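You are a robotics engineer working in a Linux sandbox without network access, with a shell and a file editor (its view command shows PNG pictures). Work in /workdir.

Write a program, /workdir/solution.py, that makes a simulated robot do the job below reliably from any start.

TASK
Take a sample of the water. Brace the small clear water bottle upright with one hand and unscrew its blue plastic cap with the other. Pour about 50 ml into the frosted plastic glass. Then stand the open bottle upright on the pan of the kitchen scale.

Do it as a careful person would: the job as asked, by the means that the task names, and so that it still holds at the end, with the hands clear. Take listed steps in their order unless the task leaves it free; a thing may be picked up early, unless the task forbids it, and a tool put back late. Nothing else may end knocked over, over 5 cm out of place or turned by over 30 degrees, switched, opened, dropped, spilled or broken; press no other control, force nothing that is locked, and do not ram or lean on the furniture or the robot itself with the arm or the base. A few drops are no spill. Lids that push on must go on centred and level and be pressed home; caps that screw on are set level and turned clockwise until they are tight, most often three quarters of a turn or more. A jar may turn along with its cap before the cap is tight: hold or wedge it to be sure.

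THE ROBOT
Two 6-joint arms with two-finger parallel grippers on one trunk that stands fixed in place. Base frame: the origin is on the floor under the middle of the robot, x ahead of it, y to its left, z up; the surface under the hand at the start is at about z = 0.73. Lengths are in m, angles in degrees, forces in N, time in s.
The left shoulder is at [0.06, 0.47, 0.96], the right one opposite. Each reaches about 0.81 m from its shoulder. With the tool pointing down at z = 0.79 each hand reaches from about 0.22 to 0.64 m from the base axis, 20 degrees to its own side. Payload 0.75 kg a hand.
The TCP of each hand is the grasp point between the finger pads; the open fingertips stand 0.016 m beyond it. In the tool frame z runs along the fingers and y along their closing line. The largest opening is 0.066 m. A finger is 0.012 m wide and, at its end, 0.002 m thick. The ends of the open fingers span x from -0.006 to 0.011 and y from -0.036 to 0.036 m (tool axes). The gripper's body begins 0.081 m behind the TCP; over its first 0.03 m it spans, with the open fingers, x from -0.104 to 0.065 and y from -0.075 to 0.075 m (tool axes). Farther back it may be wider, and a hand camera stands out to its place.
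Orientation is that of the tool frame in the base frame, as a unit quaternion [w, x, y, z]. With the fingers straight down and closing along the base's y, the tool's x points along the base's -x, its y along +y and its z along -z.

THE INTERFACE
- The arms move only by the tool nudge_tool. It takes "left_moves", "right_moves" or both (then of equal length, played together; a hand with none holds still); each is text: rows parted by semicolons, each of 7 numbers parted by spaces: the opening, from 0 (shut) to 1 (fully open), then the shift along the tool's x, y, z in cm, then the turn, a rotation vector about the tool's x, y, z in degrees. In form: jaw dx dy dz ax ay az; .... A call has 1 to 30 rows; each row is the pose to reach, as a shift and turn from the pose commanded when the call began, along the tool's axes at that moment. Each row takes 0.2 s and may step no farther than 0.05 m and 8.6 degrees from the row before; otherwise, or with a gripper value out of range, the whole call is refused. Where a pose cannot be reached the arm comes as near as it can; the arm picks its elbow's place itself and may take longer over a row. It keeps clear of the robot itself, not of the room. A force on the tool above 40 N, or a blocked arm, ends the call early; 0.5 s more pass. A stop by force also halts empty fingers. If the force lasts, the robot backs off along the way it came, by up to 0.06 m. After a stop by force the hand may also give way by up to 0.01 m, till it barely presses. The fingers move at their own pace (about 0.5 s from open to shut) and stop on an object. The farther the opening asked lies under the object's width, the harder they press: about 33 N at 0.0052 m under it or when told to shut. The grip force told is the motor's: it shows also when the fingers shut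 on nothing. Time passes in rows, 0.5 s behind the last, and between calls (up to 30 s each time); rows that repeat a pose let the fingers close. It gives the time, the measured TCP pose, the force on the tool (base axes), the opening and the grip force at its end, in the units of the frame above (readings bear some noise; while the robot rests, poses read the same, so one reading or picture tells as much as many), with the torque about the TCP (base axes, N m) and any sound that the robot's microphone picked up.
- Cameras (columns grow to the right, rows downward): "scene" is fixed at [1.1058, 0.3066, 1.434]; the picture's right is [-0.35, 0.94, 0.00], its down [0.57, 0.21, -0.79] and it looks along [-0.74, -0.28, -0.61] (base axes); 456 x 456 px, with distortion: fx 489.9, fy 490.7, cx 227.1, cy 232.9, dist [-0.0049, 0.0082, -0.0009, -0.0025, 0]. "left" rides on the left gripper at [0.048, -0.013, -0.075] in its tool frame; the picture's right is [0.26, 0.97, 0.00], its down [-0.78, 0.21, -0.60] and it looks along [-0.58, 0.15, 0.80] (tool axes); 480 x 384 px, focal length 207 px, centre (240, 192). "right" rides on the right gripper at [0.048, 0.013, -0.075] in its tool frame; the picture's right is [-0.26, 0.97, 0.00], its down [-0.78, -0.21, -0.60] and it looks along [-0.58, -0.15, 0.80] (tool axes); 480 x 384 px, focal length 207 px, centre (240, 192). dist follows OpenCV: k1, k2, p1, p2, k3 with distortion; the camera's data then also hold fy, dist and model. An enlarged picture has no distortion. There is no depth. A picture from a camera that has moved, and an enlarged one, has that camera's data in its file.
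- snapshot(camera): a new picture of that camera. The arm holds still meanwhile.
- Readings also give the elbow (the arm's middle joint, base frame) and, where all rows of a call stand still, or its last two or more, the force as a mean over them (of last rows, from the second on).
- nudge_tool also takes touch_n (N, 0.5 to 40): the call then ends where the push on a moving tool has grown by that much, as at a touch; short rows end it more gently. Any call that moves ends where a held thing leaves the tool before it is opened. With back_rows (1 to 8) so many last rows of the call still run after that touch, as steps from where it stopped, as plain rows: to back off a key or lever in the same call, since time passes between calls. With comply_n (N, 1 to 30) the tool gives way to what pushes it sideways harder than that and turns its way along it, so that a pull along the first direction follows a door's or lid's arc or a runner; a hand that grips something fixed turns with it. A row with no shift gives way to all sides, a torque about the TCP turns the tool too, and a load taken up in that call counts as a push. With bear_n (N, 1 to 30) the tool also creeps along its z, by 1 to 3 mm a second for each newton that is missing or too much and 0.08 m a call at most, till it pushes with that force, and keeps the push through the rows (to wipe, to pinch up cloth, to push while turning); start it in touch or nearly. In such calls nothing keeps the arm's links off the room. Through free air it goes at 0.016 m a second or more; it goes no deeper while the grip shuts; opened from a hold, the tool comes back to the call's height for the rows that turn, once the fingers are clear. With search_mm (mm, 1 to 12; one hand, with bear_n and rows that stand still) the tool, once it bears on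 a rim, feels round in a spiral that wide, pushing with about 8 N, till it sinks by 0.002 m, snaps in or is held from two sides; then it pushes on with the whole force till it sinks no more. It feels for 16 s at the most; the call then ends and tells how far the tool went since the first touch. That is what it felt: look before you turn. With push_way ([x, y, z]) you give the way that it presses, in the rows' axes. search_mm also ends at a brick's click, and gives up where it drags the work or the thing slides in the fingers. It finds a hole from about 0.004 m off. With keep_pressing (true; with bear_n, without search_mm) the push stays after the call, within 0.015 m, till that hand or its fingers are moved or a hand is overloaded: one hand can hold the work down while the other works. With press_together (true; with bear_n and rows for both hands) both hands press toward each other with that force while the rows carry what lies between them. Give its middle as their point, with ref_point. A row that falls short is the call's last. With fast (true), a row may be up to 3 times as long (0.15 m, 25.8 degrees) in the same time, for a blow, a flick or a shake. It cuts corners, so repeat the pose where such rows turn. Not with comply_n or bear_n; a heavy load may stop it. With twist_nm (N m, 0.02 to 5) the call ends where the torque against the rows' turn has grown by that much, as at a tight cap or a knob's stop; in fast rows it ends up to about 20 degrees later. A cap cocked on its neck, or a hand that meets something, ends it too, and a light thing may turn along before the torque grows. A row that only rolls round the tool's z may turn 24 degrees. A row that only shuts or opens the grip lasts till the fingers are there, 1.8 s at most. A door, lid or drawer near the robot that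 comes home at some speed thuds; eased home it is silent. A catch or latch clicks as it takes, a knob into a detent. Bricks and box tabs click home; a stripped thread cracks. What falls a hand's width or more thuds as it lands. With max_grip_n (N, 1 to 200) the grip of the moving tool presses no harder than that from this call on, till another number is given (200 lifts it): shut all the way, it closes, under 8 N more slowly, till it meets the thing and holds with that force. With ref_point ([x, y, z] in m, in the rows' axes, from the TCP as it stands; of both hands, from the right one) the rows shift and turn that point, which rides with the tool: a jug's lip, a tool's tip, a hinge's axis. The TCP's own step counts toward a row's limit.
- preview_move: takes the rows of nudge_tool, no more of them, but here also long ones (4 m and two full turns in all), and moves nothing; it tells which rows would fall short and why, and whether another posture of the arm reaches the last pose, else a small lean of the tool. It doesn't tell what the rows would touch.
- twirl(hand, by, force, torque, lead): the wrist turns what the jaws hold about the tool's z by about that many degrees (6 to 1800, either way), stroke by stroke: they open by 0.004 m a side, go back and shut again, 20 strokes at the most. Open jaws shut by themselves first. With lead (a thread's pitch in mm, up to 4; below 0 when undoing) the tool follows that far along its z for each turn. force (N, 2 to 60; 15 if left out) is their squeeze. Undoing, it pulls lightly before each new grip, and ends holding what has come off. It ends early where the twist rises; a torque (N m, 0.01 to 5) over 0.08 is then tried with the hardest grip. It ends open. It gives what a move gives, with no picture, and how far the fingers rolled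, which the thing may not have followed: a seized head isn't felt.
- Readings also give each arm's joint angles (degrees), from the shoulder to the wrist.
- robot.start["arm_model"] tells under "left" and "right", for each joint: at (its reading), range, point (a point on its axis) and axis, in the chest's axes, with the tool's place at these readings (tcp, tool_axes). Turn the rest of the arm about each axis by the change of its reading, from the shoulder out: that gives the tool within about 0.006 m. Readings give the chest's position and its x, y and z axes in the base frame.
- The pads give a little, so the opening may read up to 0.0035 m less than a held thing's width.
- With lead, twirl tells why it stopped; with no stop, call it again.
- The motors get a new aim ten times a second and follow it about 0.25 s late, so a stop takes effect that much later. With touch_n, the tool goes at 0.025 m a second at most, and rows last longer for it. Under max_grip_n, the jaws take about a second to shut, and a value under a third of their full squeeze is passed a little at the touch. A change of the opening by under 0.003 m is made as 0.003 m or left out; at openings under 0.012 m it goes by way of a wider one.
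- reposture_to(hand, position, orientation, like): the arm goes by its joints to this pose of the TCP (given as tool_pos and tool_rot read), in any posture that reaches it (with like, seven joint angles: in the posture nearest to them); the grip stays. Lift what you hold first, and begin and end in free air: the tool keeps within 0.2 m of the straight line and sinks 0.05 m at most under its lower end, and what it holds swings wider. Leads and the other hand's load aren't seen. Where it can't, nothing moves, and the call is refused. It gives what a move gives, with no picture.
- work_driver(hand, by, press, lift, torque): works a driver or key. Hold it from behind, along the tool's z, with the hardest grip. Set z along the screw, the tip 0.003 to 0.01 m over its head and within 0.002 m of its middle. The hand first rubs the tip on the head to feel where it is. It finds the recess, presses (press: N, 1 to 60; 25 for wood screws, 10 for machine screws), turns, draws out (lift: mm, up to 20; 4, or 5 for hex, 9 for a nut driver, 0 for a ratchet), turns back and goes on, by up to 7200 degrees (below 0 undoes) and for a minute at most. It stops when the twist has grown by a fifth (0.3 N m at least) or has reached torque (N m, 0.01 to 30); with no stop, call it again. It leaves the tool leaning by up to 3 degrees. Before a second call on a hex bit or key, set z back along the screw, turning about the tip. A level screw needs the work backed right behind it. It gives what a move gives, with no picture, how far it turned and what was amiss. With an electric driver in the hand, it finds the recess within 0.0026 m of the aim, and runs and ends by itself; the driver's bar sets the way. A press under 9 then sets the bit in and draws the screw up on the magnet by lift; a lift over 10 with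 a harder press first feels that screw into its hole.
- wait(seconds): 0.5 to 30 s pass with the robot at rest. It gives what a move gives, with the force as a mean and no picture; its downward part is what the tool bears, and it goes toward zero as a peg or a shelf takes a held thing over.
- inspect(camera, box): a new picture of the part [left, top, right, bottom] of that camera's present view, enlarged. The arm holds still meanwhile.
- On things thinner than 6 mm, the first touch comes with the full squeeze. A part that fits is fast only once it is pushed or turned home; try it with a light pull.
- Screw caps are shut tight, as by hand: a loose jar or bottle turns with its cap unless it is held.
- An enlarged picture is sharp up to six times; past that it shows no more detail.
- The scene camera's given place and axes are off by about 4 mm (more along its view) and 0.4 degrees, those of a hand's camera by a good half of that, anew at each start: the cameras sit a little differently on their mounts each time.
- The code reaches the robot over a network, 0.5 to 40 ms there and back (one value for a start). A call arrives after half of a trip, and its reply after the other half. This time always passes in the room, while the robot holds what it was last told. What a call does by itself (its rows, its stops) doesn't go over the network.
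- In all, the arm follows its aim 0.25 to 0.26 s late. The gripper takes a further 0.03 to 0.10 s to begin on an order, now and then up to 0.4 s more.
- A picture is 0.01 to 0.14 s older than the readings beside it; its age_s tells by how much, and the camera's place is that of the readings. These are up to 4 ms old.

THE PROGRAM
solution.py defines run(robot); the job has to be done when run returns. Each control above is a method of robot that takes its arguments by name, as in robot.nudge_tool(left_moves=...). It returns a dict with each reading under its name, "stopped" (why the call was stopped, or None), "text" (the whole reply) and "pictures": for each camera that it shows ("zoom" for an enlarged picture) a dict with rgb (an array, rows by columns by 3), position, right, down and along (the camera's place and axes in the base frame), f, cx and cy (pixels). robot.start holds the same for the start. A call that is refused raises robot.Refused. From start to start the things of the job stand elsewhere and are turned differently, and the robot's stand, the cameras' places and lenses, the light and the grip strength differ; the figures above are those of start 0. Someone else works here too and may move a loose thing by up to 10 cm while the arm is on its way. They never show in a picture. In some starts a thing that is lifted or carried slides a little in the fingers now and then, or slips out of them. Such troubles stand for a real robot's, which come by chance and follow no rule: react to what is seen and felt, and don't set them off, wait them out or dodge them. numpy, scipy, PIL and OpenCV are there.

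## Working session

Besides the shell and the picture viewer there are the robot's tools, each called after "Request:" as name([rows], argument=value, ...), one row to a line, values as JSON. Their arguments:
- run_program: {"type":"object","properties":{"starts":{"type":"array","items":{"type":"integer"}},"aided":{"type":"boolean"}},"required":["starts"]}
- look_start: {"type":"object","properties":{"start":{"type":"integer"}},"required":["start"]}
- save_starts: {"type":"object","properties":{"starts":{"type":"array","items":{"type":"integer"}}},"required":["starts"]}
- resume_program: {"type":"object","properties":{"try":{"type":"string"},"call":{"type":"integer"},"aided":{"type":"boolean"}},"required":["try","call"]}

Start 0 reads:
time_s: 0.0
left_tool_pos: [0.3368, 0.1097, 1.0274]
left_tool_rot: [-0.004, 0.001, 1.0, 0.004]
left_contact_force: [0.8, -0.3, 0.0]
left_torque: [0.01, 0.02, -0.01]
left_finger_gap: 0.066
left_finger_force: 0.1
left_joint angles: [52.4, 19.6, 0.0, 69.6, 0.1, 91.5, 52.3]
left_elbow: [0.1561, 0.3461, 1.2227]
right_tool_pos: [0.369, -0.196, 1.0277]
right_tool_rot: [-0.005, -0.001, 1.0, -0.004]
right_contact_force: [1.0, 0.6, 0.9]
right_torque: [-0.05, 0.05, -0.01]
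right_finger_gap: 0.066
right_finger_force: 0.0
right_joint angles: [41.6, 11.1, 0.0, 81.8, 0.1, 87.8, 41.4]
right_elbow: [0.1467, -0.3931, 1.2431]
chest position: [-0.0001, 0.0001, 0.96]
chest axes: [[1.0, -0.0002, 0.0], [0.0002, 1.0, 0.0], [0.0, 0.0, 1.0]]
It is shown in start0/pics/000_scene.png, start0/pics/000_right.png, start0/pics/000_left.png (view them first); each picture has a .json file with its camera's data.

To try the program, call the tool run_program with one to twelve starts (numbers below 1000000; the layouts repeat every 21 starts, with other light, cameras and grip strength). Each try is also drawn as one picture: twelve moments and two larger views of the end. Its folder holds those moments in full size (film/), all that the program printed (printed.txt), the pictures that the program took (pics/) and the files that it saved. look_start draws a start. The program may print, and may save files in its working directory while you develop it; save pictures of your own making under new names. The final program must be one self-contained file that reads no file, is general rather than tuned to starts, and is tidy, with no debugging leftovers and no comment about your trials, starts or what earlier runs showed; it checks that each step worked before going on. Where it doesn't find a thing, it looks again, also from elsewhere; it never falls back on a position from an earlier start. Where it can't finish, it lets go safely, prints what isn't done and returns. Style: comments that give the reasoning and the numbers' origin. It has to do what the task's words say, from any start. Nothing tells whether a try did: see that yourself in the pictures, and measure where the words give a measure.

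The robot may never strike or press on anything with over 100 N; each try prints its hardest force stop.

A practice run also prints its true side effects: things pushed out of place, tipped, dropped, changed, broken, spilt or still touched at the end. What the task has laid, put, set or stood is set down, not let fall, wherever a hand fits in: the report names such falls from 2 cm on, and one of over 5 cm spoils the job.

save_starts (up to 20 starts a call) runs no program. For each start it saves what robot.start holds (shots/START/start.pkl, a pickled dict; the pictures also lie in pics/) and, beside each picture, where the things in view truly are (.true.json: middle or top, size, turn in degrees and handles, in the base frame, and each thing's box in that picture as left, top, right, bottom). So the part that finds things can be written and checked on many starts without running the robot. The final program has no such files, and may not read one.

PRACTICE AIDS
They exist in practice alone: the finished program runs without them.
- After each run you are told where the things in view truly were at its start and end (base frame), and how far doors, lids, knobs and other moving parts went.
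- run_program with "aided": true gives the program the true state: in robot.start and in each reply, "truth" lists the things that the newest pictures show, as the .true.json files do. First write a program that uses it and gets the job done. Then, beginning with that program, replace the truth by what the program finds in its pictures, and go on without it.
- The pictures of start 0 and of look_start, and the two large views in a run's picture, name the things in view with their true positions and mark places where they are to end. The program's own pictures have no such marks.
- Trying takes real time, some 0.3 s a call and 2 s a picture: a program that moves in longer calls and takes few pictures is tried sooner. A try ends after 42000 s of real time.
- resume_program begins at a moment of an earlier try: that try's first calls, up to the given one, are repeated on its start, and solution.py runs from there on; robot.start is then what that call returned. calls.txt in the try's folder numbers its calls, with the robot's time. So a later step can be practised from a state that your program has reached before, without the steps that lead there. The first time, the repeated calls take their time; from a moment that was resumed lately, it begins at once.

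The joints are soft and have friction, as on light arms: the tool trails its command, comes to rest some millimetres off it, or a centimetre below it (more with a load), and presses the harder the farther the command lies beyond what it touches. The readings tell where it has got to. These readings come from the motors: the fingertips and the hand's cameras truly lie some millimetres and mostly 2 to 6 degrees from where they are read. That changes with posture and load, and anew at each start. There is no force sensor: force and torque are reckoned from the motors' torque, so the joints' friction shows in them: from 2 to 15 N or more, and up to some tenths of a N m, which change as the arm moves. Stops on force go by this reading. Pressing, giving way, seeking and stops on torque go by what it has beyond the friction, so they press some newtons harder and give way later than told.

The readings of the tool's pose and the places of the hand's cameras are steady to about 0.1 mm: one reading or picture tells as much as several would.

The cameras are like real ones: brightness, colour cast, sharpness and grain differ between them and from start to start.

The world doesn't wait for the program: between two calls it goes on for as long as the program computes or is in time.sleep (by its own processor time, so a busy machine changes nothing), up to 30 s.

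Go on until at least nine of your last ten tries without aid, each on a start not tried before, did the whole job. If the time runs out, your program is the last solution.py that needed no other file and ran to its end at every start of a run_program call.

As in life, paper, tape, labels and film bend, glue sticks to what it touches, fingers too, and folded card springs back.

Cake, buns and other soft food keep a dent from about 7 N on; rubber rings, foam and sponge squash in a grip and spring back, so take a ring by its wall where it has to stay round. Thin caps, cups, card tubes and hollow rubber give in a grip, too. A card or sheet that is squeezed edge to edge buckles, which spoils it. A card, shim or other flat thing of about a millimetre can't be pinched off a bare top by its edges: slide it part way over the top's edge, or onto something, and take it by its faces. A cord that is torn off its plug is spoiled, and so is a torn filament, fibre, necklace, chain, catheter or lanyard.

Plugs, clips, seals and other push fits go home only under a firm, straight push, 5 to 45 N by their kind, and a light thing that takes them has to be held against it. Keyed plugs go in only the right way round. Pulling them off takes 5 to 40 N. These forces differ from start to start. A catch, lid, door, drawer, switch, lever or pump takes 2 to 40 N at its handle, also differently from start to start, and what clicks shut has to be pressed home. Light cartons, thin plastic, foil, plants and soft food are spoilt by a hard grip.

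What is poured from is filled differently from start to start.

```bash
cd /workdir; ls -laR . | head -50; cat start0/pics/*.json; nproc; free -g; python3 -c "import numpy, scipy, cv2, PIL; print(numpy.__version__, scipy.__version__, cv2.__version__, PIL.__version__)"; python3 --version
```

```text
.:
total 16
drwxr-xr-x  4 agent agent 4096 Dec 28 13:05 .
drwxr-xr-x 22 root  root  4096 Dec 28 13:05 ..
drwxr-xr-x  2 agent agent 4096 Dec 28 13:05 pics
drwxr-xr-x  3 agent agent 4096 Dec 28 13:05 start0

./pics:
total 8
drwxr-xr-x 2 agent agent 4096 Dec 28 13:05 .
drwxr-xr-x 4 agent agent 4096 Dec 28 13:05 ..

./start0:
total 12
drwxr-xr-x 3 agent agent 4096 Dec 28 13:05 .
drwxr-xr-x 4 agent agent 4096 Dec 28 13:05 ..
drwxr-xr-x 2 agent agent 4096 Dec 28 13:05 pics

./start0/pics:
total 828
drwxr-xr-x 2 agent agent   4096 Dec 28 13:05 .
drwxr-xr-x 3 agent agent   4096 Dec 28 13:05 ..
-rw-r--r-- 1 agent agent    196 Jan  1  1970 000_left.json
-rw-r--r-- 1 agent agent 238579 Jan  1  1970 000_left.png
-rw-r--r-- 1 agent agent    199 Jan  1  1970 000_right.json
-rw-r--r-- 1 agent agent 280903 Jan  1  1970 000_right.png
-rw-r--r-- 1 agent agent    277 Jan  1  1970 000_scene.json
-rw-r--r-- 1 agent agent 301405 Jan  1  1970 000_scene.png
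{"position": [0.29, 0.0964, 1.1023], "right": [-0.2554, 0.9668, 0.0112], "down": [0.7807, 0.1994, 0.5923], "along": [0.5703, 0.1601, -0.8057], "f": 206.8, "cx": 240.0, "cy": 192.0, "age_s": 0.046}{"position": [0.3227, -0.1839, 1.1034], "right": [0.2546, 0.967, -0.0097], "down": [0.7818, -0.1999, 0.5906], "along": [0.5692, -0.158, -0.8069], "f": 206.8, "cx": 240.0, "cy": 192.0, "age_s": 0.039}{"position": [1.1058, 0.3066, 1.434], "right": [-0.3504, 0.9366, 0.0], "down": [0.5688, 0.2128, -0.7945], "along": [-0.7441, -0.2784, -0.6073], "f": 489.9, "cx": 227.1, "cy": 232.9, "fy": 490.7, "dist": [-0.0049, 0.0082, -0.0009, -0.0025, 0], "model": "radial", "age_s": 0.041}2
               total        used        free      shared  buff/cache   available
Mem:               3           0           3           0           0           3
Swap:              0           0           0
2.3.5 1.16.1 4.12.0 12.3.0
Python 3.13.15
```

View /workdir/start0/pics/000_scene.png

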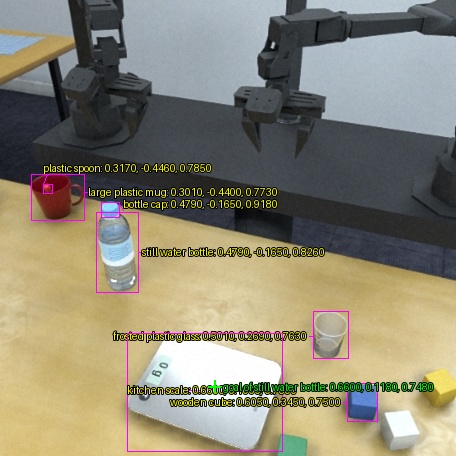

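View /workdir/start0/pics/000_right.png

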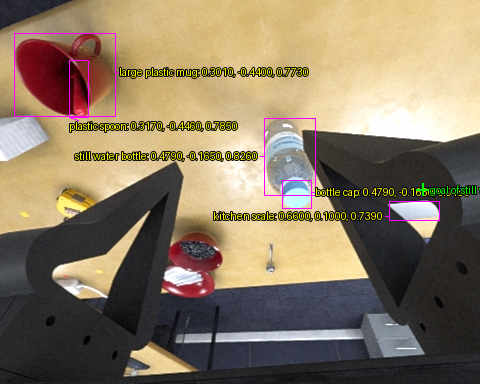

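View /workdir/start0/pics/000_left.png

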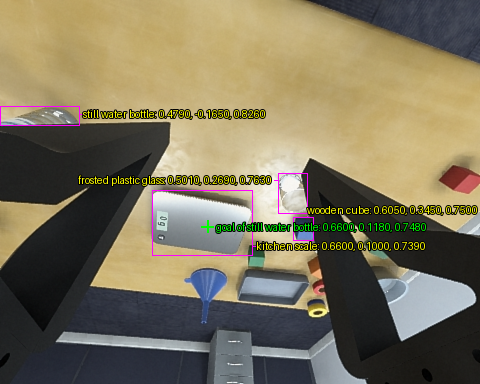

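Request:
save_starts(starts=[0,1,2,3,4,5,6,7,8,9,10,11,12,13,14,15,16,17,18,19])

```text
shots/0: start.pkl, pics/000_scene.true.json, pics/000_right.true.json, pics/000_left.true.json
shots/1: start.pkl, pics/000_scene.true.json, pics/000_right.true.json, pics/000_left.true.json
shots/2: start.pkl, pics/000_scene.true.json, pics/000_right.true.json, pics/000_left.true.json
shots/3: start.pkl, pics/000_scene.true.json, pics/000_right.true.json, pics/000_left.true.json
shots/4: start.pkl, pics/000_scene.true.json, pics/000_right.true.json, pics/000_left.true.json
shots/5: start.pkl, pics/000_scene.true.json, pics/000_right.true.json, pics/000_left.true.json
shots/6: start.pkl, pics/000_scene.true.json, pics/000_right.true.json, pics/000_left.true.json
shots/7: start.pkl, pics/000_scene.true.json, pics/000_right.true.json, pics/000_left.true.json
shots/8: start.pkl, pics/000_scene.true.json, pics/000_right.true.json, pics/000_left.true.json
shots/9: start.pkl, pics/000_scene.true.json, pics/000_right.true.json, pics/000_left.true.json
shots/10: start.pkl, pics/000_scene.true.json, pics/000_right.true.json, pics/000_left.true.json
shots/11: start.pkl, pics/000_scene.true.json, pics/000_right.true.json, pics/000_left.true.json
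shots/12: start.pkl, pics/000_scene.true.json, pics/000_right.true.json, pics/000_left.true.json
shots/13: start.pkl, pics/000_scene.true.json, pics/000_right.true.json, pics/000_left.true.json
shots/14: start.pkl, pics/000_scene.true.json, pics/000_right.true.json, pics/000_left.true.json
shots/15: start.pkl, pics/000_scene.true.json, pics/000_right.true.json, pics/000_left.true.json
shots/16: start.pkl, pics/000_scene.true.json, pics/000_right.true.json, pics/000_left.true.json
shots/17: start.pkl, pics/000_scene.true.json, pics/000_right.true.json, pics/000_left.true.json
shots/18: start.pkl, pics/000_scene.true.json, pics/000_right.true.json, pics/000_left.true.json
shots/19: start.pkl, pics/000_scene.true.json, pics/000_right.true.json, pics/000_left.true.json
```

Request:
save_starts(starts=[20,21,22,23,24,25,26,27,28,29,30,31,32,33,34,35,36,37,38,39])

```text
shots/20: start.pkl, pics/000_scene.true.json, pics/000_right.true.json, pics/000_left.true.json
shots/21: start.pkl, pics/000_scene.true.json, pics/000_right.true.json, pics/000_left.true.json
shots/22: start.pkl, pics/000_scene.true.json, pics/000_right.true.json, pics/000_left.true.json
shots/23: start.pkl, pics/000_scene.true.json, pics/000_right.true.json, pics/000_left.true.json
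shots/24: start.pkl, pics/000_scene.true.json, pics/000_right.true.json, pics/000_left.true.json
shots/25: start.pkl, pics/000_scene.true.json, pics/000_right.true.json, pics/000_left.true.json
shots/26: start.pkl, pics/000_scene.true.json, pics/000_right.true.json, pics/000_left.true.json
shots/27: start.pkl, pics/000_scene.true.json, pics/000_right.true.json, pics/000_left.true.json
shots/28: start.pkl, pics/000_scene.true.json, pics/000_right.true.json, pics/000_left.true.json
shots/29: start.pkl, pics/000_scene.true.json, pics/000_right.true.json, pics/000_left.true.json
shots/30: start.pkl, pics/000_scene.true.json, pics/000_right.true.json, pics/000_left.true.json
shots/31: start.pkl, pics/000_scene.true.json, pics/000_right.true.json, pics/000_left.true.json
shots/32: start.pkl, pics/000_scene.true.json, pics/000_right.true.json, pics/000_left.true.json
shots/33: start.pkl, pics/000_scene.true.json, pics/000_right.true.json, pics/000_left.true.json
shots/34: start.pkl, pics/000_scene.true.json, pics/000_right.true.json, pics/000_left.true.json
shots/35: start.pkl, pics/000_scene.true.json, pics/000_right.true.json, pics/000_left.true.json
shots/36: start.pkl, pics/000_scene.true.json, pics/000_right.true.json, pics/000_left.true.json
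shots/37: start.pkl, pics/000_scene.true.json, pics/000_right.true.json, pics/000_left.true.json
shots/38: start.pkl, pics/000_scene.true.json, pics/000_right.true.json, pics/000_left.true.json
shots/39: start.pkl, pics/000_scene.true.json, pics/000_right.true.json, pics/000_left.true.json
```

```bash
cd /workdir; ls -R shots/0; cat shots/0/pics/*.true.json; python3 -c "
import pickle, numpy as np
d=pickle.load(open('shots/0/start.pkl','rb'))
def show(x,ind=0):
    for k,v in x.items():
        if isinstance(v,dict):
            print(' '*ind+k+':'); show(v,ind+2)
        elif isinstance(v,np.ndarray) and v.size>20: print(' '*ind+k,v.shape,v.dtype)
        else: print(' '*ind+k,repr(v))
show(d)
"
```

```text
shots/0:
pics
start.pkl

shots/0/pics:
000_left.json
000_left.png
000_left.true.json
000_right.json
000_right.png
000_right.true.json
000_scene.json
000_scene.png
000_scene.true.json
{"time_s": 0.0, "things": [{"name": "still water bottle", "centre": [0.479, -0.165, 0.826], "size": [0.062, 0.062, 0.192], "yaw": -103.0, "tilt": 0, "foot_top_z": [0.73, 0.922], "box": [0, 106, 79, 125]}, {"name": "frosted plastic glass", "centre": [0.501, 0.269, 0.763], "size": [0.058, 0.058, 0.066], "yaw": -34.0, "tilt": 0, "foot_top_z": [0.73, 0.796], "box": [278, 173, 307, 213]}, {"name": "kitchen scale pan", "top": [0.66, 0.118, 0.748], "size": [0.146, 0.14], "yaw": 0.0}, {"name": "bottle cap", "centre": [0.479, -0.165, 0.918], "size": [0.03, 0.03, 0.016], "yaw": -103.0, "tilt": 0, "foot_top_z": [0.91, 0.925]}, {"name": "plastic spoon", "centre": [0.317, -0.446, 0.785], "size": [0.133, 0.033, 0.016], "yaw": -149.0, "tilt": 52, "foot_top_z": [0.727, 0.843]}, {"name": "large plastic mug", "centre": [0.301, -0.44, 0.773], "size": [0.119, 0.09, 0.085], "yaw": 120.0, "tilt": 0, "foot_top_z":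 [0.73, 0.815]}, {"name": "kitchen scale", "centre": [0.66, 0.1, 0.739], "size": [0.17, 0.22, 0.018], "yaw": 0.0, "tilt": 0, "foot_top_z": [0.73, 0.748], "box": [152, 190, 252, 255]}, {"name": "wooden cube", "centre": [0.605, 0.345, 0.75], "size": [0.04, 0.04, 0.04], "yaw": -78.0, "tilt": 0, "foot_top_z": [0.73, 0.77], "box": [293, 217, 313, 240]}]}{"time_s": 0.0, "things": [{"name": "still water bottle", "centre": [0.479, -0.165, 0.826], "size": [0.062, 0.062, 0.192], "yaw": -103.0, "tilt": 0, "foot_top_z": [0.73, 0.922], "box": [264, 118, 315, 195]}, {"name": "frosted plastic glass", "centre": [0.501, 0.269, 0.763], "size": [0.058, 0.058, 0.066], "yaw": -34.0, "tilt": 0, "foot_top_z": [0.73, 0.796]}, {"name": "kitchen scale pan", "top": [0.66, 0.118, 0.748], "size": [0.146, 0.14], "yaw": 0.0}, {"name": "bottle cap", "centre": [0.479, -0.165, 0.918], "size": [0.03, 0.03, 0.016], "yaw": -103.0, "tilt": 0, "foot_top_z": [0.91, 0.925], "box": [282, 180, 311, 208]}, {"name": "plastic spoon", "centre": [0.317, -0.446, 0.785], "size": [0.133, 0.033, 0.016], "yaw": -149.0, "tilt": 52, "foot_top_z": [0.727, 0.843], "box": [69, 60, 88, 117]}, {"name": "large plastic mug", "centre": [0.301, -0.44, 0.773], "size": [0.119, 0.09, 0.085], "yaw": 120.0, "tilt": 0, "foot_top_z": [0.73, 0.815], "box": [14, 33, 115, 116]}, {"name": "kitchen scale", "centre": [0.66, 0.1, 0.739], "size": [0.17, 0.22, 0.018], "yaw": 0.0, "tilt": 0, "foot_top_z": [0.73, 0.748], "box": [389, 201, 439, 220]}, {"name": "wooden cube", "centre": [0.605, 0.345, 0.75], "size": [0.04, 0.04, 0.04], "yaw": -78.0, "tilt": 0, "foot_top_z": [0.73, 0.77]}]}{"time_s": 0.0, "things": [{"name": "still water bottle", "centre": [0.479, -0.165, 0.826], "size": [0.062, 0.062, 0.192], "yaw": -103.0, "tilt": 0, "foot_top_z": [0.73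, 0.922], "box": [96, 212, 138, 292]}, {"name": "frosted plastic glass", "centre": [0.501, 0.269, 0.763], "size": [0.058, 0.058, 0.066], "yaw": -34.0, "tilt": 0, "foot_top_z": [0.73, 0.796], "box": [313, 311, 348, 358]}, {"name": "kitchen scale pan", "top": [0.66, 0.118, 0.748], "size": [0.146, 0.14], "yaw": 0.0}, {"name": "bottle cap", "centre": [0.479, -0.165, 0.918], "size": [0.03, 0.03, 0.016], "yaw": -103.0, "tilt": 0, "foot_top_z": [0.91, 0.925], "box": [101, 202, 119, 217]}, {"name": "plastic spoon", "centre": [0.317, -0.446, 0.785], "size": [0.133, 0.033, 0.016], "yaw": -149.0, "tilt": 52, "foot_top_z": [0.727, 0.843], "box": [43, 184, 52, 193]}, {"name": "large plastic mug", "centre": [0.301, -0.44, 0.773], "size": [0.119, 0.09, 0.085], "yaw": 120.0, "tilt": 0, "foot_top_z": [0.73, 0.815], "box": [31, 174, 84, 220]}, {"name": "kitchen scale", "centre": [0.66, 0.1, 0.739], "size": [0.17, 0.22, 0.018], "yaw": 0.0, "tilt": 0, "foot_top_z": [0.73, 0.748], "box": [127, 333, 282, 451]}, {"name": "wooden cube", "centre": [0.605, 0.345, 0.75], "size": [0.04, 0.04, 0.04], "yaw": -78.0, "tilt": 0, "foot_top_z": [0.73, 0.77], "box": [347, 383, 377, 421]}]}stopped None
text 'time_s: 0.0\nleft_tool_pos: [0.3368, 0.1097, 1.0274]\nleft_tool_rot: [-0.004, 0.001, 1.0, 0.004]\nleft_contact_force: [0.8, -0.3, 0.0]\nleft_torque: [0.01, 0.02, -0.01]\nleft_finger_gap: 0.066\nleft_finger_force: 0.1\nleft_joint angles: [52.4, 19.6, 0.0, 69.6, 0.1, 91.5, 52.3]\nleft_elbow: [0.1561, 0.3461, 1.2227]\nright_tool_pos: [0.369, -0.196, 1.0277]\nright_tool_rot: [-0.005, -0.001, 1.0, -0.004]\nright_contact_force: [1.0, 0.6, 0.9]\nright_torque: [-0.05, 0.05, -0.01]\nright_finger_gap: 0.066\nright_finger_force: 0.0\nright_joint angles: [41.6, 11.1, 0.0, 81.8, 0.1, 87.8, 41.4]\nright_elbow: [0.1467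, -0.3931, 1.2431]\nchest position: [-0.0001, 0.0001, 0.96]\nchest axes: [[1.0, -0.0002, 0.0], [0.0002, 1.0, 0.0], [0.0, 0.0, 1.0]]'
time_s 0.0
left_tool_pos [0.3368, 0.1097, 1.0274]
left_tool_rot [-0.004, 0.001, 1.0, 0.004]
left_contact_force [0.8, -0.3, 0.0]
left_torque [0.01, 0.02, -0.01]
left_finger_gap 0.066
left_finger_force 0.1
left_joint angles [52.4, 19.6, 0.0, 69.6, 0.1, 91.5, 52.3]
left_elbow [0.1561, 0.3461, 1.2227]
right_tool_pos [0.369, -0.196, 1.0277]
right_tool_rot [-0.005, -0.001, 1.0, -0.004]
right_contact_force [1.0, 0.6, 0.9]
right_torque [-0.05, 0.05, -0.01]
right_finger_gap 0.066
right_finger_force 0.0
right_joint angles [41.6, 11.1, 0.0, 81.8, 0.1, 87.8, 41.4]
right_elbow [0.1467, -0.3931, 1.2431]
chest position [-0.0001, 0.0001, 0.96]
chest axes [[1.0, -0.0002, 0.0], [0.0002, 1.0, 0.0], [0.0, 0.0, 1.0]]
pictures:
  scene:
    position array([1.1058, 0.3066, 1.434 ])
    right array([-0.3504,  0.9366,  0.    ])
    down array([ 0.5688,  0.2128, -0.7945])
    along array([-0.7441, -0.2784, -0.6073])
    f 489.9
    cx 227.1
    cy 232.9
    fy 490.7
    dist array([-0.0049,  0.0082, -0.0009, -0.0025,  0.    ])
    model 'radial'
    age_s 0.041
    rgb (456, 456, 3) uint8
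  right:
    position array([ 0.3227, -0.1839,  1.1034])
    right array([ 0.2546,  0.967 , -0.0097])
    down array([ 0.7818, -0.1999,  0.5906])
    along array([ 0.5692, -0.158 , -0.8069])
    f 206.8
    cx 240.0
    cy 192.0
    age_s 0.039
    rgb (384, 480, 3) uint8
  left:
    position array([0.29  , 0.0964, 1.1023])
    right array([-0.2554,  0.9668,  0.0112])
    down array([0.7807, 0.1994, 0.5923])
    along array([ 0.5703,  0.1601, -0.8057])
    f 206.8
    cx 240.0
    cy 192.0
    age_s 0.046
    rgb (384, 480, 3) uint8
arm_model:
  left:
    at [52.4, 19.59, 0.0, 69.59, 0.1, 91.54, 52.31]
    range [[-175.0, 175.0], [-104.0, 70.0], [0.0, 0.0], [2.0, 178.0], [-175.0, 175.0], [-105.0, 126.0], [-175.0, 175.0]]
    point [[0.06, 0.47, -0.048], [0.06, 0.47, 0.0], [0.06, 0.47, 0.0], [0.1556, 0.3459, 0.2627], [0.2776, 0.1874, 0.2655], [0.3386, 0.1082, 0.267], [0.3377, 0.1091, 0.1622]]
    axis [[0.0, 0.0, -1.0], [0.7923, 0.6101, 0.0], [0.0, 0.0, 0.0], [0.7923, 0.6101, 0.0], [-0.61, 0.7922, -0.0144], [0.7923, 0.6101, -0.0018], [0.0091, -0.0088, 0.9999]]
    slides [False, False, False, False, False, False, False]
    tcp [0.3369, 0.1099, 0.0673]
    tool_axes [[-1.0, 0.0008, 0.0083], [0.0008, 1.0, 0.0088], [-0.0083, 0.0088, -0.9999]]
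  right:
    at [41.55, 11.11, 0.0, 81.82, 0.07, 87.84, 41.43]
    range [[-175.0, 175.0], [-104.0, 70.0], [0.0, 0.0], [2.0, 178.0], [-175.0, 175.0], [-105.0, 126.0], [-175.0, 175.0]]
    point [[0.06, -0.47, -0.0481], [0.06, -0.47, 0.0], [0.06, -0.47, 0.0], [0.147, -0.3929, 0.2829], [0.2965, -0.2604, 0.2727], [0.3712, -0.1942, 0.2676], [0.3701, -0.195, 0.1629]]
    axis [[0.0, 0.0, 1.0], [-0.6633, 0.7484, 0.0], [0.0, 0.0, 0.0], [-0.6633, 0.7484, 0.0], [0.7474, 0.6624, -0.051], [-0.6632, 0.7484, 0.0011], [-0.0108, -0.008, -0.9999]]
    slides [False, False, False, False, False, False, False]
    tcp [0.3691, -0.1958, 0.0679]
    tool_axes [[-0.9999, -0.0013, 0.01], [-0.0013, 1.0, -0.008], [-0.01, -0.008, -0.9999]]
```

```bash
cd /workdir; mkdir -p dev; cat > dev/summ.py <<'E'
import json,pickle,numpy as np
from PIL import Image, ImageDraw
for s in range(40):
    t=json.load(open(f'shots/{s}/pics/000_scene.true.json'))['things']
    d=pickle.load(open(f'shots/{s}/start.pkl','rb'))
    g={x['name']:x for x in t}
    b=g.get('still water bottle');gl=g.get('frosted plastic glass');sc=g.get('kitchen scale');p=g.get('kitchen scale pan');c=g.get('bottle cap')
    f=lambda x,k='centre': (x[k],x['size'],x['yaw']) if x else None
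    print(s,'B',f(b),'G',f(gl),'S',f(sc),'P',f(p,'top'),'C',c and c['foot_top_z'], c and c['size'])
    print('    others',[(x['name'],x['centre'][:2]) for x in t if x['name'] not in('still water bottle','frosted plastic glass','kitchen scale','kitchen scale pan','bottle cap')])
    print('    cam',d['pictures']['scene']['position'],d['pictures']['scene']['f'],'L',d['left_tool_pos'],'R',d['right_tool_pos'],d['chest position'])
for k in range(0,24,12):
  W=Image.new('RGB',(456*4,456*3))
  for i in range(12):
    d=pickle.load(open(f'shots/{k+i}/start.pkl','rb'))
    im=Image.fromarray(d['pictures']['scene']['rgb']); ImageDraw.Draw(im).text((5,5),str(k+i),fill='red')
    W.paste(im,((i%4)*456,(i//4)*456))
  W.save(f'dev/m{k}.png')
E
python3 dev/summ.py
```

```text
0 B ([0.479, -0.165, 0.826], [0.062, 0.062, 0.192], -103.0) G ([0.501, 0.269, 0.763], [0.058, 0.058, 0.066], -34.0) S ([0.66, 0.1, 0.739], [0.17, 0.22, 0.018], 0.0) P ([0.66, 0.118, 0.748], [0.146, 0.14], 0.0) C [0.91, 0.925] [0.03, 0.03, 0.016]
    others [('plastic spoon', [0.317, -0.446]), ('large plastic mug', [0.301, -0.44]), ('wooden cube', [0.605, 0.345])]
    cam [1.1058 0.3066 1.434 ] 489.9 L [0.3368, 0.1097, 1.0274] R [0.369, -0.196, 1.0277] [-0.0001, 0.0001, 0.96]
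1 B ([0.576, -0.134, 0.826], [0.062, 0.062, 0.192], -165.0) G ([0.492, 0.242, 0.763], [0.058, 0.058, 0.066], -125.0) S None P ([0.66, 0.118, 0.748], [0.146, 0.14], 0.0) C None None
    others [('steel nail', [0.353, -0.707]), ('steel nail', [0.345, -0.753]), ('steel nail', [0.358, -0.663]), ('steel nail', [0.341, -0.8]), ('steel nail', [0.335, -0.847]), ('polystyrene foam block', [0.35, -0.752]), ('measuring tape hook', [0.511, -0.669]), ('tape lock slider', [0.519, -0.697]), ('tape measure', [0.551, -0.678]), ('plastic spoon', [0.317, -0.446]), ('large plastic mug', [0.301, -0.439]), ('wrist strap', [0.593, -0.75]), ('yellow tape marker', [0.559, -0.872])]
    cam [ 1.1933 -0.4917  1.5818] 350.9 L [0.2635, 0.1206, 1.0989] R [0.3223, -0.7213, 1.0147] [-0.0001, 0.0, 0.96]
2 B ([0.403, 0.024, 0.826], [0.062, 0.062, 0.192], 120.0) G ([0.393, 0.204, 0.763], [0.058, 0.058, 0.066], 175.0) S None P ([0.61, 0.118, 0.748], [0.146, 0.14], 0.0) C [0.91, 0.925] [0.03, 0.03, 0.016]
    others [('wooden cube', [0.555, 0.345])]
    cam [0.8264 0.5873 1.4295] 557.5 L [0.3279, 0.2607, 1.124] R [0.2809, -0.073, 1.0688] [-0.0001, -0.0001, 0.9601]
3 B ([0.563, -0.117, 0.826], [0.062, 0.062, 0.192], 83.0) G ([0.376, 0.169, 0.763], [0.058, 0.058, 0.066], -99.0) S None P ([0.61, 0.118, 0.748], [0.146, 0.14], 0.0) C [0.91, 0.925] [0.03, 0.03, 0.016]
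    others [('steel nail', [0.303, -0.707]), ('steel nail', [0.295, -0.753]), ('steel nail', [0.308, -0.663]), ('steel nail', [0.291, -0.8]), ('steel nail', [0.285, -0.847]), ('polystyrene foam block', [0.3, -0.752]), ('tape lock slider', [0.469, -0.697]), ('tape measure', [0.501, -0.678]), ('wrist strap', [0.543, -0.75]), ('yellow tape marker', [0.509, -0.872]), ('large plastic mug', [0.251, -0.439])]
    cam [ 0.5303 -1.0226  1.5611] 513.9 L [0.2737, 0.0962, 1.0647] R [0.3202, -0.7246, 1.0522] [0.0, -0.0001, 0.96]
4 B ([0.422, -0.141, 0.826], [0.062, 0.062, 0.192], -63.0) G ([0.452, 0.172, 0.763], [0.058, 0.058, 0.066], 83.0) S ([0.61, 0.05, 0.739], [0.17, 0.22, 0.018], 0.0) P ([0.61, 0.068, 0.748], [0.146, 0.14], 0.0) C [0.91, 0.925] [0.03, 0.03, 0.016]
    others [('wooden cube', [0.555, 0.295]), ('plastic spoon', [0.267, -0.496]), ('large plastic mug', [0.251, -0.49]), ('wooden cube', [0.585, 0.355])]
    cam [0.7311 0.4755 1.5156] 516.2 L [0.3285, 0.1339, 1.0283] R [0.321, -0.15, 1.0276] [-0.0001, -0.0001, 0.9599]
5 B ([0.523, -0.162, 0.826], [0.062, 0.062, 0.192], -37.0) G ([0.394, 0.16, 0.763], [0.058, 0.058, 0.066], 140.0) S ([0.66, 0.1, 0.739], [0.17, 0.22, 0.018], 0.0) P ([0.66, 0.118, 0.748], [0.146, 0.14], 0.0) C [0.91, 0.925] [0.03, 0.03, 0.016]
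    others [('plastic spoon', [0.317, -0.446]), ('large plastic mug', [0.301, -0.44]), ('wooden cube', [0.605, 0.345])]
    cam [0.9047 0.3588 1.5235] 467.4 L [0.3275, 0.1349, 1.0278] R [0.3652, -0.2033, 1.0287] [0.0001, -0.0001, 0.9602]
6 B ([0.515, -0.133, 0.826], [0.062, 0.062, 0.192], 177.0) G ([0.387, 0.165, 0.763], [0.058, 0.058, 0.066], -132.0) S None P ([0.61, 0.118, 0.748], [0.146, 0.14], 0.0) C [0.91, 0.925] [0.03, 0.03, 0.016]
    others [('steel nail', [0.307, -0.664]), ('steel nail', [0.29, -0.8]), ('steel nail', [0.285, -0.847]), ('polystyrene foam block', [0.299, -0.752]), ('tape lock slider', [0.469, -0.698]), ('tape measure', [0.501, -0.679]), ('plastic spoon', [0.267, -0.446]), ('wrist strap', [0.542, -0.75]), ('yellow tape marker', [0.508, -0.873]), ('large plastic mug', [0.251, -0.44])]
    cam [ 0.7304 -0.8133  1.6973] 609.5 L [0.2794, 0.0781, 1.0619] R [0.3156, -0.7301, 1.0689] [-0.0, -0.0001, 0.96]
7 B ([0.453, -0.029, 0.826], [0.062, 0.062, 0.192], -159.0) G ([0.357, 0.0, 0.763], [0.058, 0.058, 0.066], 53.0) S ([0.61, 0.05, 0.739], [0.17, 0.22, 0.018], 0.0) P ([0.61, 0.068, 0.748], [0.146, 0.14], 0.0) C [0.91, 0.925] [0.03, 0.03, 0.016]
    others [('wooden cube', [0.555, 0.295]), ('plastic spoon', [0.267, -0.496]), ('wooden cube', [0.485, 0.41]), ('wooden cube', [0.585, 0.355]), ('large plastic mug', [0.251, -0.49])]
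    cam [ 0.3021 -0.7048  1.365 ] 515.8 L [0.3233, 0.1449, 1.0283] R [0.3114, -0.1686, 1.0538] [-0.0, -0.0001, 0.9599]
8 B ([0.37, -0.118, 0.826], [0.062, 0.062, 0.192], -98.0) G ([0.464, 0.132, 0.763], [0.058, 0.058, 0.066], 48.0) S None P ([0.61, 0.118, 0.748], [0.146, 0.14], 0.0) C [0.91, 0.925] [0.03, 0.03, 0.016]
    others [('plastic spoon', [0.267, -0.446]), ('large plastic mug', [0.251, -0.439])]
    cam [0.9016 0.3975 1.4604] 460.1 L [0.2786, 0.0795, 1.0536] R [0.3287, -0.1327, 1.0285] [0.0002, 0.0001, 0.9599]
9 B ([0.437, -0.057, 0.826], [0.062, 0.062, 0.192], -22.0) G ([0.348, 0.144, 0.763], [0.058, 0.058, 0.066], 109.0) S ([0.61, 0.15, 0.739], [0.17, 0.22, 0.018], 0.0) P ([0.61, 0.168, 0.748], [0.146, 0.14], 0.0) C [0.91, 0.925] [0.03, 0.03, 0.016]
    others [('plastic spoon', [0.267, -0.396]), ('large plastic mug', [0.251, -0.39])]
    cam [ 0.7207 -0.5545  1.3587] 514.8 L [0.3155, 0.1618, 1.0718] R [0.3427, -0.0887, 1.0272] [0.0001, 0.0001, 0.96]
10 B ([0.335, 0.016, 0.826], [0.062, 0.062, 0.192], -153.0) G ([0.353, 0.18, 0.763], [0.058, 0.058, 0.066], 109.0) S None P ([0.61, 0.118, 0.748], [0.146, 0.14], 0.0) C [0.91, 0.925] [0.03, 0.03, 0.016]
    others []
    cam [ 0.8568 -0.2458  1.54  ] 475.6 L [0.2928, 0.2005, 1.1324] R [0.2831, -0.0633, 1.0533] [0.0002, 0.0, 0.9601]
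11 B ([0.342, -0.067, 0.826], [0.062, 0.062, 0.192], 147.0) G ([0.441, 0.177, 0.763], [0.058, 0.058, 0.066], -149.0) S None P ([0.61, 0.068, 0.748], [0.146, 0.14], 0.0) C [0.91, 0.925] [0.03, 0.03, 0.016]
    others []
    cam [0.7689 0.6093 1.4219] 563.8 L [0.2664, 0.1158, 1.0717] R [0.2708, -0.1042, 1.087] [0.0, 0.0001, 0.96]
12 B ([0.397, -0.067, 0.826], [0.062, 0.062, 0.192], 95.0) G ([0.362, 0.029, 0.763], [0.058, 0.058, 0.066], -117.0) S None P ([0.61, 0.068, 0.748], [0.146, 0.14], 0.0) C [0.91, 0.925] [0.03, 0.03, 0.016]
    others [('plastic spoon', [0.267, -0.496])]
    cam [ 0.4721 -1.0004  2.161 ] 609.5 L [0.2704, 0.1065, 1.0999] R [0.3118, -0.1681, 1.0893] [-0.0, -0.0001, 0.96]
13 B ([0.466, -0.17, 0.826], [0.062, 0.062, 0.192], 96.0) G ([0.419, 0.054, 0.763], [0.058, 0.058, 0.066], 137.0) S None P ([0.61, 0.068, 0.748], [0.146, 0.14], 0.0) C [0.91, 0.925] [0.03, 0.03, 0.016]
    others [('plastic spoon', [0.267, -0.496]), ('large plastic mug', [0.251, -0.49])]
    cam [0.6424 0.3692 1.5865] 508.2 L [0.2802, 0.0756, 1.0943] R [0.3366, -0.2487, 1.0717] [-0.0001, -0.0, 0.96]
14 B ([0.431, -0.112, 0.826], [0.062, 0.062, 0.192], -145.0) G ([0.36, 0.031, 0.763], [0.058, 0.058, 0.066], 27.0) S ([0.61, 0.05, 0.739], [0.17, 0.22, 0.018], 0.0) P ([0.61, 0.068, 0.748], [0.146, 0.14], 0.0) C [0.91, 0.925] [0.03, 0.03, 0.016]
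    others [('wooden cube', [0.555, 0.295]), ('wooden cube', [0.485, 0.41]), ('wooden cube', [0.585, 0.355]), ('kitchen scale tare button', [0.665, -0.036])]
    cam [ 0.729  -0.3394  1.6152] 549.5 L [0.3397, 0.0989, 1.0274] R [0.2643, -0.1199, 1.0841] [-0.0001, 0.0, 0.96]
15 B ([0.537, -0.165, 0.826], [0.062, 0.062, 0.192], -115.0) G ([0.326, 0.076, 0.763], [0.058, 0.058, 0.066], 106.0) S ([0.61, 0.05, 0.739], [0.17, 0.22, 0.018], 0.0) P ([0.61, 0.068, 0.748], [0.146, 0.14], 0.0) C [0.91, 0.925] [0.03, 0.03, 0.016]
    others [('wooden cube', [0.555, 0.295]), ('plastic spoon', [0.267, -0.496]), ('kitchen scale tare button', [0.665, -0.036])]
    cam [1.1332 0.5915 2.1881] 609.5 L [0.3457, 0.0773, 1.0269] R [0.3014, -0.1866, 1.1031] [-0.0, -0.0002, 0.9598]
16 B ([0.356, -0.112, 0.826], [0.062, 0.062, 0.192], -3.0) G ([0.365, 0.202, 0.763], [0.058, 0.058, 0.066], -58.0) S ([0.61, 0.1, 0.739], [0.17, 0.22, 0.018], 0.0) P ([0.61, 0.118, 0.748], [0.146, 0.14], 0.0) C [0.91, 0.925] [0.03, 0.03, 0.016]
    others [('plastic spoon', [0.267, -0.446]), ('large plastic mug', [0.251, -0.439]), ('kitchen scale tare button', [0.665, 0.014])]
    cam [0.6797 0.4555 1.6169] 503.8 L [0.3332, 0.12, 1.0277] R [0.3324, -0.1219, 1.028] [-0.0001, 0.0, 0.96]
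17 B ([0.339, -0.116, 0.826], [0.062, 0.062, 0.192], 38.0) G ([0.455, 0.156, 0.763], [0.058, 0.058, 0.066], 36.0) S ([0.61, 0.05, 0.739], [0.17, 0.22, 0.018], 0.0) P ([0.61, 0.068, 0.748], [0.146, 0.14], 0.0) C [0.91, 0.925] [0.03, 0.03, 0.016]
    others [('wooden cube', [0.555, 0.295]), ('plastic spoon', [0.267, -0.496]), ('wooden cube', [0.485, 0.41])]
    cam [0.9278 0.5073 1.868 ] 609.5 L [0.3305, 0.1285, 1.0565] R [0.3174, -0.1578, 1.0641] [-0.0, 0.0001, 0.9599]
18 B ([0.317, -0.115, 0.826], [0.062, 0.062, 0.192], 33.0) G ([0.395, 0.131, 0.763], [0.058, 0.058, 0.066], 151.0) S ([0.61, 0.05, 0.739], [0.17, 0.22, 0.018], 0.0) P ([0.61, 0.068, 0.748], [0.146, 0.14], 0.0) C [0.91, 0.925] [0.03, 0.03, 0.016]
    others [('wooden cube', [0.555, 0.295]), ('plastic spoon', [0.267, -0.496]), ('wooden cube', [0.485, 0.41]), ('wooden cube', [0.585, 0.355]), ('large plastic mug', [0.251, -0.489])]
    cam [0.7994 0.4119 1.5374] 480.7 L [0.3252, 0.1405, 1.0277] R [0.3193, -0.1521, 1.0287] [0.0, -0.0, 0.9599]
19 B ([0.546, -0.194, 0.826], [0.062, 0.062, 0.192], 61.0) G ([0.452, -0.067, 0.763], [0.058, 0.058, 0.066], 159.0) S ([0.61, 0.05, 0.739], [0.17, 0.22, 0.018], 0.0) P ([0.61, 0.068, 0.748], [0.146, 0.14], 0.0) C [0.91, 0.925] [0.03, 0.03, 0.016]
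    others [('plastic spoon', [0.267, -0.496]), ('large plastic mug', [0.251, -0.489]), ('kitchen scale tare button', [0.665, -0.036])]
    cam [0.7448 0.5208 1.3445] 481.8 L [0.3521, 0.04, 1.026] R [0.4074, -0.3154, 1.0802] [0.0001, 0.0, 0.9601]
20 B ([0.458, -0.02, 0.826], [0.062, 0.062, 0.192], -60.0) G ([0.462, 0.113, 0.763], [0.058, 0.058, 0.066], -155.0) S None P ([0.66, 0.118, 0.748], [0.146, 0.14], 0.0) C [0.91, 0.925] [0.03, 0.03, 0.016]
    others []
    cam [0.3284 0.9659 1.6201] 609.5 L [0.2608, 0.1279, 1.0784] R [0.278, -0.0822, 1.0621] [-0.0001, 0.0, 0.9602]
21 B ([0.479, -0.165, 0.826], [0.062, 0.062, 0.192], -103.0) G ([0.501, 0.269, 0.763], [0.058, 0.058, 0.066], -34.0) S ([0.66, 0.1, 0.739], [0.17, 0.22, 0.018], 0.0) P ([0.66, 0.118, 0.748], [0.146, 0.14], 0.0) C [0.91, 0.925] [0.03, 0.03, 0.016]
    others [('plastic spoon', [0.317, -0.446]), ('large plastic mug', [0.301, -0.439]), ('wooden cube', [0.605, 0.345])]
    cam [0.5694 0.519  1.6345] 480.2 L [0.3309, 0.1262, 1.0273] R [0.3203, -0.1504, 1.0279] [-0.0001, 0.0, 0.9598]
22 B ([0.576, -0.134, 0.826], [0.062, 0.062, 0.192], -165.0) G ([0.492, 0.242, 0.763], [0.058, 0.058, 0.066], -125.0) S ([0.66, 0.1, 0.739], [0.17, 0.22, 0.018], 0.0) P ([0.66, 0.118, 0.748], [0.146, 0.14], 0.0) C [0.91, 0.925] [0.03, 0.03, 0.016]
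    others [('steel nail', [0.345, -0.753]), ('steel nail', [0.357, -0.664]), ('steel nail', [0.34, -0.8]), ('steel nail', [0.335, -0.847]), ('polystyrene foam block', [0.349, -0.752]), ('tape lock slider', [0.519, -0.698]), ('plastic spoon', [0.317, -0.446]), ('tape measure', [0.551, -0.679]), ('wooden cube', [0.605, 0.345]), ('large plastic mug', [0.301, -0.44]), ('wrist strap', [0.592, -0.75])]
    cam [ 1.0625 -0.7037  1.5961] 348.2 L [0.3722, 0.1909, 1.0278] R [0.3232, -0.7222, 1.0617] [0.0, -0.0001, 0.9601]
23 B ([0.403, 0.024, 0.826], [0.062, 0.062, 0.192], 120.0) G ([0.393, 0.204, 0.763], [0.058, 0.058, 0.066], 175.0) S None P ([0.61, 0.118, 0.748], [0.146, 0.14], 0.0) C [0.91, 0.925] [0.03, 0.03, 0.016]
    others [('wooden cube', [0.555, 0.345])]
    cam [0.9928 0.3478 1.4272] 479.7 L [0.3062, 0.1789, 1.0824] R [0.2763, -0.089, 1.0838] [0.0001, -0.0, 0.96]
24 B ([0.563, -0.117, 0.826], [0.062, 0.062, 0.192], 83.0) G ([0.376, 0.169, 0.763], [0.058, 0.058, 0.066], -99.0) S ([0.61, 0.1, 0.739], [0.17, 0.22, 0.018], 0.0) P ([0.61, 0.118, 0.748], [0.146, 0.14], 0.0) C [0.91, 0.925] [0.03, 0.03, 0.016]
    others [('wooden cube', [0.555, 0.345]), ('plastic spoon', [0.267, -0.446]), ('large plastic mug', [0.251, -0.439])]
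    cam [0.6659 0.586  1.4659] 478.8 L [0.3265, 0.1375, 1.0277] R [0.3156, -0.1607, 1.0983] [-0.0001, 0.0, 0.9601]
25 B ([0.422, -0.141, 0.826], [0.062, 0.062, 0.192], -63.0) G ([0.452, 0.172, 0.763], [0.058, 0.058, 0.066], 83.0) S None P ([0.61, 0.068, 0.748], [0.146, 0.14], 0.0) C [0.91, 0.925] [0.03, 0.03, 0.016]
    others [('plastic spoon', [0.267, -0.496]), ('large plastic mug', [0.251, -0.489])]
    cam [0.901  0.2444 1.5416] 456.4 L [0.272, 0.1021, 1.0686] R [0.3134, -0.1649, 1.0495] [0.0001, 0.0, 0.9599]
26 B ([0.523, -0.162, 0.826], [0.062, 0.062, 0.192], -37.0) G ([0.394, 0.16, 0.763], [0.058, 0.058, 0.066], 140.0) S None P ([0.66, 0.118, 0.748], [0.146, 0.14], 0.0) C [0.91, 0.925] [0.03, 0.03, 0.016]
    others [('steel nail', [0.345, -0.753]), ('steel nail', [0.353, -0.708]), ('steel nail', [0.34, -0.8]), ('steel nail', [0.335, -0.847]), ('polystyrene foam block', [0.349, -0.752]), ('measuring tape hook', [0.51, -0.669]), ('tape lock slider', [0.519, -0.698]), ('tape measure', [0.551, -0.679]), ('plastic spoon', [0.317, -0.446]), ('large plastic mug', [0.301, -0.44]), ('wrist strap', [0.592, -0.75]), ('yellow tape marker', [0.558, -0.873])]
    cam [ 0.1801 -1.0109  1.5606] 458.2 L [0.3278, 0.1346, 1.0489] R [0.306, -0.7371, 1.0165] [0.0001, -0.0001, 0.9602]
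27 B ([0.515, -0.133, 0.826], [0.062, 0.062, 0.192], 177.0) G ([0.387, 0.165, 0.763], [0.058, 0.058, 0.066], -132.0) S ([0.61, 0.1, 0.739], [0.17, 0.22, 0.018], 0.0) P ([0.61, 0.118, 0.748], [0.146, 0.14], 0.0) C [0.91, 0.925] [0.03, 0.03, 0.016]
    others [('plastic spoon', [0.267, -0.446]), ('wooden cube', [0.555, 0.345]), ('large plastic mug', [0.251, -0.439]), ('wooden cube', [0.485, 0.46])]
    cam [ 0.876  -0.2703  1.5366] 491.7 L [0.3239, 0.1442, 1.0285] R [0.32, -0.1518, 1.0628] [0.0001, 0.0002, 0.9602]
28 B ([0.453, -0.029, 0.826], [0.062, 0.062, 0.192], -159.0) G ([0.357, 0.0, 0.763], [0.058, 0.058, 0.066], 53.0) S ([0.61, 0.05, 0.739], [0.17, 0.22, 0.018], 0.0) P ([0.61, 0.068, 0.748], [0.146, 0.14], 0.0) C [0.91, 0.925] [0.03, 0.03, 0.016]
    others [('wooden cube', [0.555, 0.295]), ('wooden cube', [0.485, 0.41]), ('wooden cube', [0.585, 0.355])]
    cam [0.6181 0.8552 1.7325] 609.5 L [0.3248, 0.1411, 1.0282] R [0.2739, -0.0956, 1.0783] [0.0002, -0.0002, 0.96]
29 B ([0.37, -0.118, 0.826], [0.062, 0.062, 0.192], -98.0) G ([0.464, 0.132, 0.763], [0.058, 0.058, 0.066], 48.0) S ([0.61, 0.1, 0.739], [0.17, 0.22, 0.018], 0.0) P ([0.61, 0.118, 0.748], [0.146, 0.14], 0.0) C [0.91, 0.925] [0.03, 0.03, 0.016]
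    others [('wooden cube', [0.555, 0.345]), ('kitchen scale tare button', [0.665, 0.014]), ('plastic spoon', [0.267, -0.446])]
    cam [0.8431 0.3477 1.5439] 445.9 L [0.3372, 0.1073, 1.0277] R [0.2658, -0.1173, 1.0972] [-0.0, -0.0001, 0.9601]
30 B ([0.437, -0.057, 0.826], [0.062, 0.062, 0.192], -22.0) G ([0.348, 0.144, 0.763], [0.058, 0.058, 0.066], 109.0) S ([0.61, 0.15, 0.739], [0.17, 0.22, 0.018], 0.0) P ([0.61, 0.168, 0.748], [0.146, 0.14], 0.0) C [0.91, 0.925] [0.03, 0.03, 0.016]
    others [('plastic spoon', [0.267, -0.396]), ('large plastic mug', [0.251, -0.389])]
    cam [0.4991 0.7184 1.4084] 482.0 L [0.3171, 0.1584, 1.0283] R [0.3258, -0.1383, 1.0285] [0.0001, -0.0001, 0.9599]
31 B ([0.335, 0.016, 0.826], [0.062, 0.062, 0.192], -153.0) G ([0.353, 0.18, 0.763], [0.058, 0.058, 0.066], 109.0) S ([0.61, 0.1, 0.739], [0.17, 0.22, 0.018], 0.0) P ([0.61, 0.118, 0.748], [0.146, 0.14], 0.0) C [0.91, 0.925] [0.03, 0.03, 0.016]
    others [('wooden cube', [0.555, 0.345]), ('wooden cube', [0.485, 0.46]), ('wooden cube', [0.585, 0.405]), ('wooden cube', [0.68, 0.262]), ('kitchen scale tare button', [0.665, 0.014])]
    cam [ 0.757  -0.4641  1.4474] 501.3 L [0.3706, 0.1944, 1.0287] R [0.2788, -0.0798, 1.0737] [0.0001, 0.0001, 0.9601]
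32 B ([0.342, -0.067, 0.826], [0.062, 0.062, 0.192], 147.0) G ([0.441, 0.177, 0.763], [0.058, 0.058, 0.066], -149.0) S ([0.61, 0.05, 0.739], [0.17, 0.22, 0.018], 0.0) P ([0.61, 0.068, 0.748], [0.146, 0.14], 0.0) C [0.91, 0.925] [0.03, 0.03, 0.016]
    others [('wooden cube', [0.555, 0.295]), ('plastic spoon', [0.267, -0.496]), ('wooden cube', [0.485, 0.41]), ('large plastic mug', [0.251, -0.489]), ('wooden cube', [0.585, 0.355])]
    cam [ 0.637  -0.5742  1.4429] 490.2 L [0.3356, 0.1139, 1.0269] R [0.3207, -0.1504, 1.0279] [0.0001, -0.0001, 0.96]
33 B ([0.397, -0.067, 0.826], [0.062, 0.062, 0.192], 95.0) G ([0.362, 0.029, 0.763], [0.058, 0.058, 0.066], -117.0) S None P ([0.61, 0.068, 0.748], [0.146, 0.14], 0.0) C [0.91, 0.925] [0.03, 0.03, 0.016]
    others []
    cam [ 0.9017 -0.0873  1.5832] 446.4 L [0.2762, 0.0901, 1.099] R [0.316, -0.16, 1.0921] [0.0001, 0.0001, 0.9601]
34 B ([0.466, -0.17, 0.826], [0.062, 0.062, 0.192], 96.0) G ([0.419, 0.054, 0.763], [0.058, 0.058, 0.066], 137.0) S ([0.61, 0.05, 0.739], [0.17, 0.22, 0.018], 0.0) P ([0.61, 0.068, 0.748], [0.146, 0.14], 0.0) C [0.91, 0.925] [0.03, 0.03, 0.016]
    others [('plastic spoon', [0.267, -0.496]), ('large plastic mug', [0.251, -0.489]), ('wooden cube', [0.555, 0.295]), ('kitchen scale tare button', [0.665, -0.036])]
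    cam [1.0332 0.4308 1.7889] 609.5 L [0.3486, 0.0643, 1.0272] R [0.3942, -0.2513, 1.0488] [0.0002, 0.0, 0.96]
35 B ([0.431, -0.112, 0.826], [0.062, 0.062, 0.192], -145.0) G ([0.36, 0.031, 0.763], [0.058, 0.058, 0.066], 27.0) S None P ([0.61, 0.068, 0.748], [0.146, 0.14], 0.0) C [0.91, 0.925] [0.03, 0.03, 0.016]
    others [('plastic spoon', [0.267, -0.496])]
    cam [0.8605 0.2571 1.5544] 469.7 L [0.2835, 0.06, 1.0565] R [0.2936, -0.1978, 1.113] [-0.0001, 0.0001, 0.9601]
36 B ([0.537, -0.165, 0.826], [0.062, 0.062, 0.192], -115.0) G ([0.326, 0.076, 0.763], [0.058, 0.058, 0.066], 106.0) S ([0.61, 0.05, 0.739], [0.17, 0.22, 0.018], 0.0) P ([0.61, 0.068, 0.748], [0.146, 0.14], 0.0) C [0.91, 0.925] [0.03, 0.03, 0.016]
    others [('steel nail', [0.303, -0.758]), ('steel nail', [0.307, -0.714]), ('steel nail', [0.295, -0.803]), ('steel nail', [0.29, -0.85]), ('steel nail', [0.285, -0.897]), ('polystyrene foam block', [0.299, -0.802]), ('tape lock slider', [0.468, -0.748]), ('plastic spoon', [0.267, -0.496]), ('tape measure', [0.501, -0.729]), ('large plastic mug', [0.251, -0.49]), ('wrist strap', [0.542, -0.8])]
    cam [ 1.0722 -0.1     1.6109] 409.9 L [0.3456, 0.0786, 1.027] R [0.2897, -0.7512, 1.0154] [0.0, -0.0001, 0.9601]
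37 B ([0.356, -0.112, 0.826], [0.062, 0.062, 0.192], -3.0) G ([0.365, 0.202, 0.763], [0.058, 0.058, 0.066], -58.0) S None P ([0.61, 0.118, 0.748], [0.146, 0.14], 0.0) C [0.91, 0.925] [0.03, 0.03, 0.016]
    others [('plastic spoon', [0.267, -0.446])]
    cam [ 0.674  -0.5008  1.5061] 447.1 L [0.2761, 0.0907, 1.0911] R [0.2715, -0.1012, 1.0749] [-0.0001, 0.0001, 0.96]
38 B ([0.339, -0.116, 0.826], [0.062, 0.062, 0.192], 38.0) G ([0.455, 0.156, 0.763], [0.058, 0.058, 0.066], 36.0) S ([0.61, 0.05, 0.739], [0.17, 0.22, 0.018], 0.0) P ([0.61, 0.068, 0.748], [0.146, 0.14], 0.0) C [0.91, 0.925] [0.03, 0.03, 0.016]
    others [('wooden cube', [0.555, 0.295]), ('wooden cube', [0.485, 0.41]), ('wooden cube', [0.585, 0.355])]
    cam [1.3658 0.6979 1.9736] 609.5 L [0.3256, 0.1398, 1.0282] R [0.2624, -0.1242, 1.0877] [0.0, -0.0001, 0.96]
39 B ([0.317, -0.115, 0.826], [0.062, 0.062, 0.192], 33.0) G ([0.395, 0.131, 0.763], [0.058, 0.058, 0.066], 151.0) S ([0.61, 0.05, 0.739], [0.17, 0.22, 0.018], 0.0) P ([0.61, 0.068, 0.748], [0.146, 0.14], 0.0) C [0.91, 0.925] [0.03, 0.03, 0.016]
    others [('wooden cube', [0.555, 0.295]), ('wooden cube', [0.485, 0.41]), ('kitchen scale tare button', [0.665, -0.036])]
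    cam [ 0.4179 -0.6524  1.452 ] 446.8 L [0.3402, 0.1003, 1.0267] R [0.2667, -0.1133, 1.0719] [-0.0002, -0.0002, 0.96]
```

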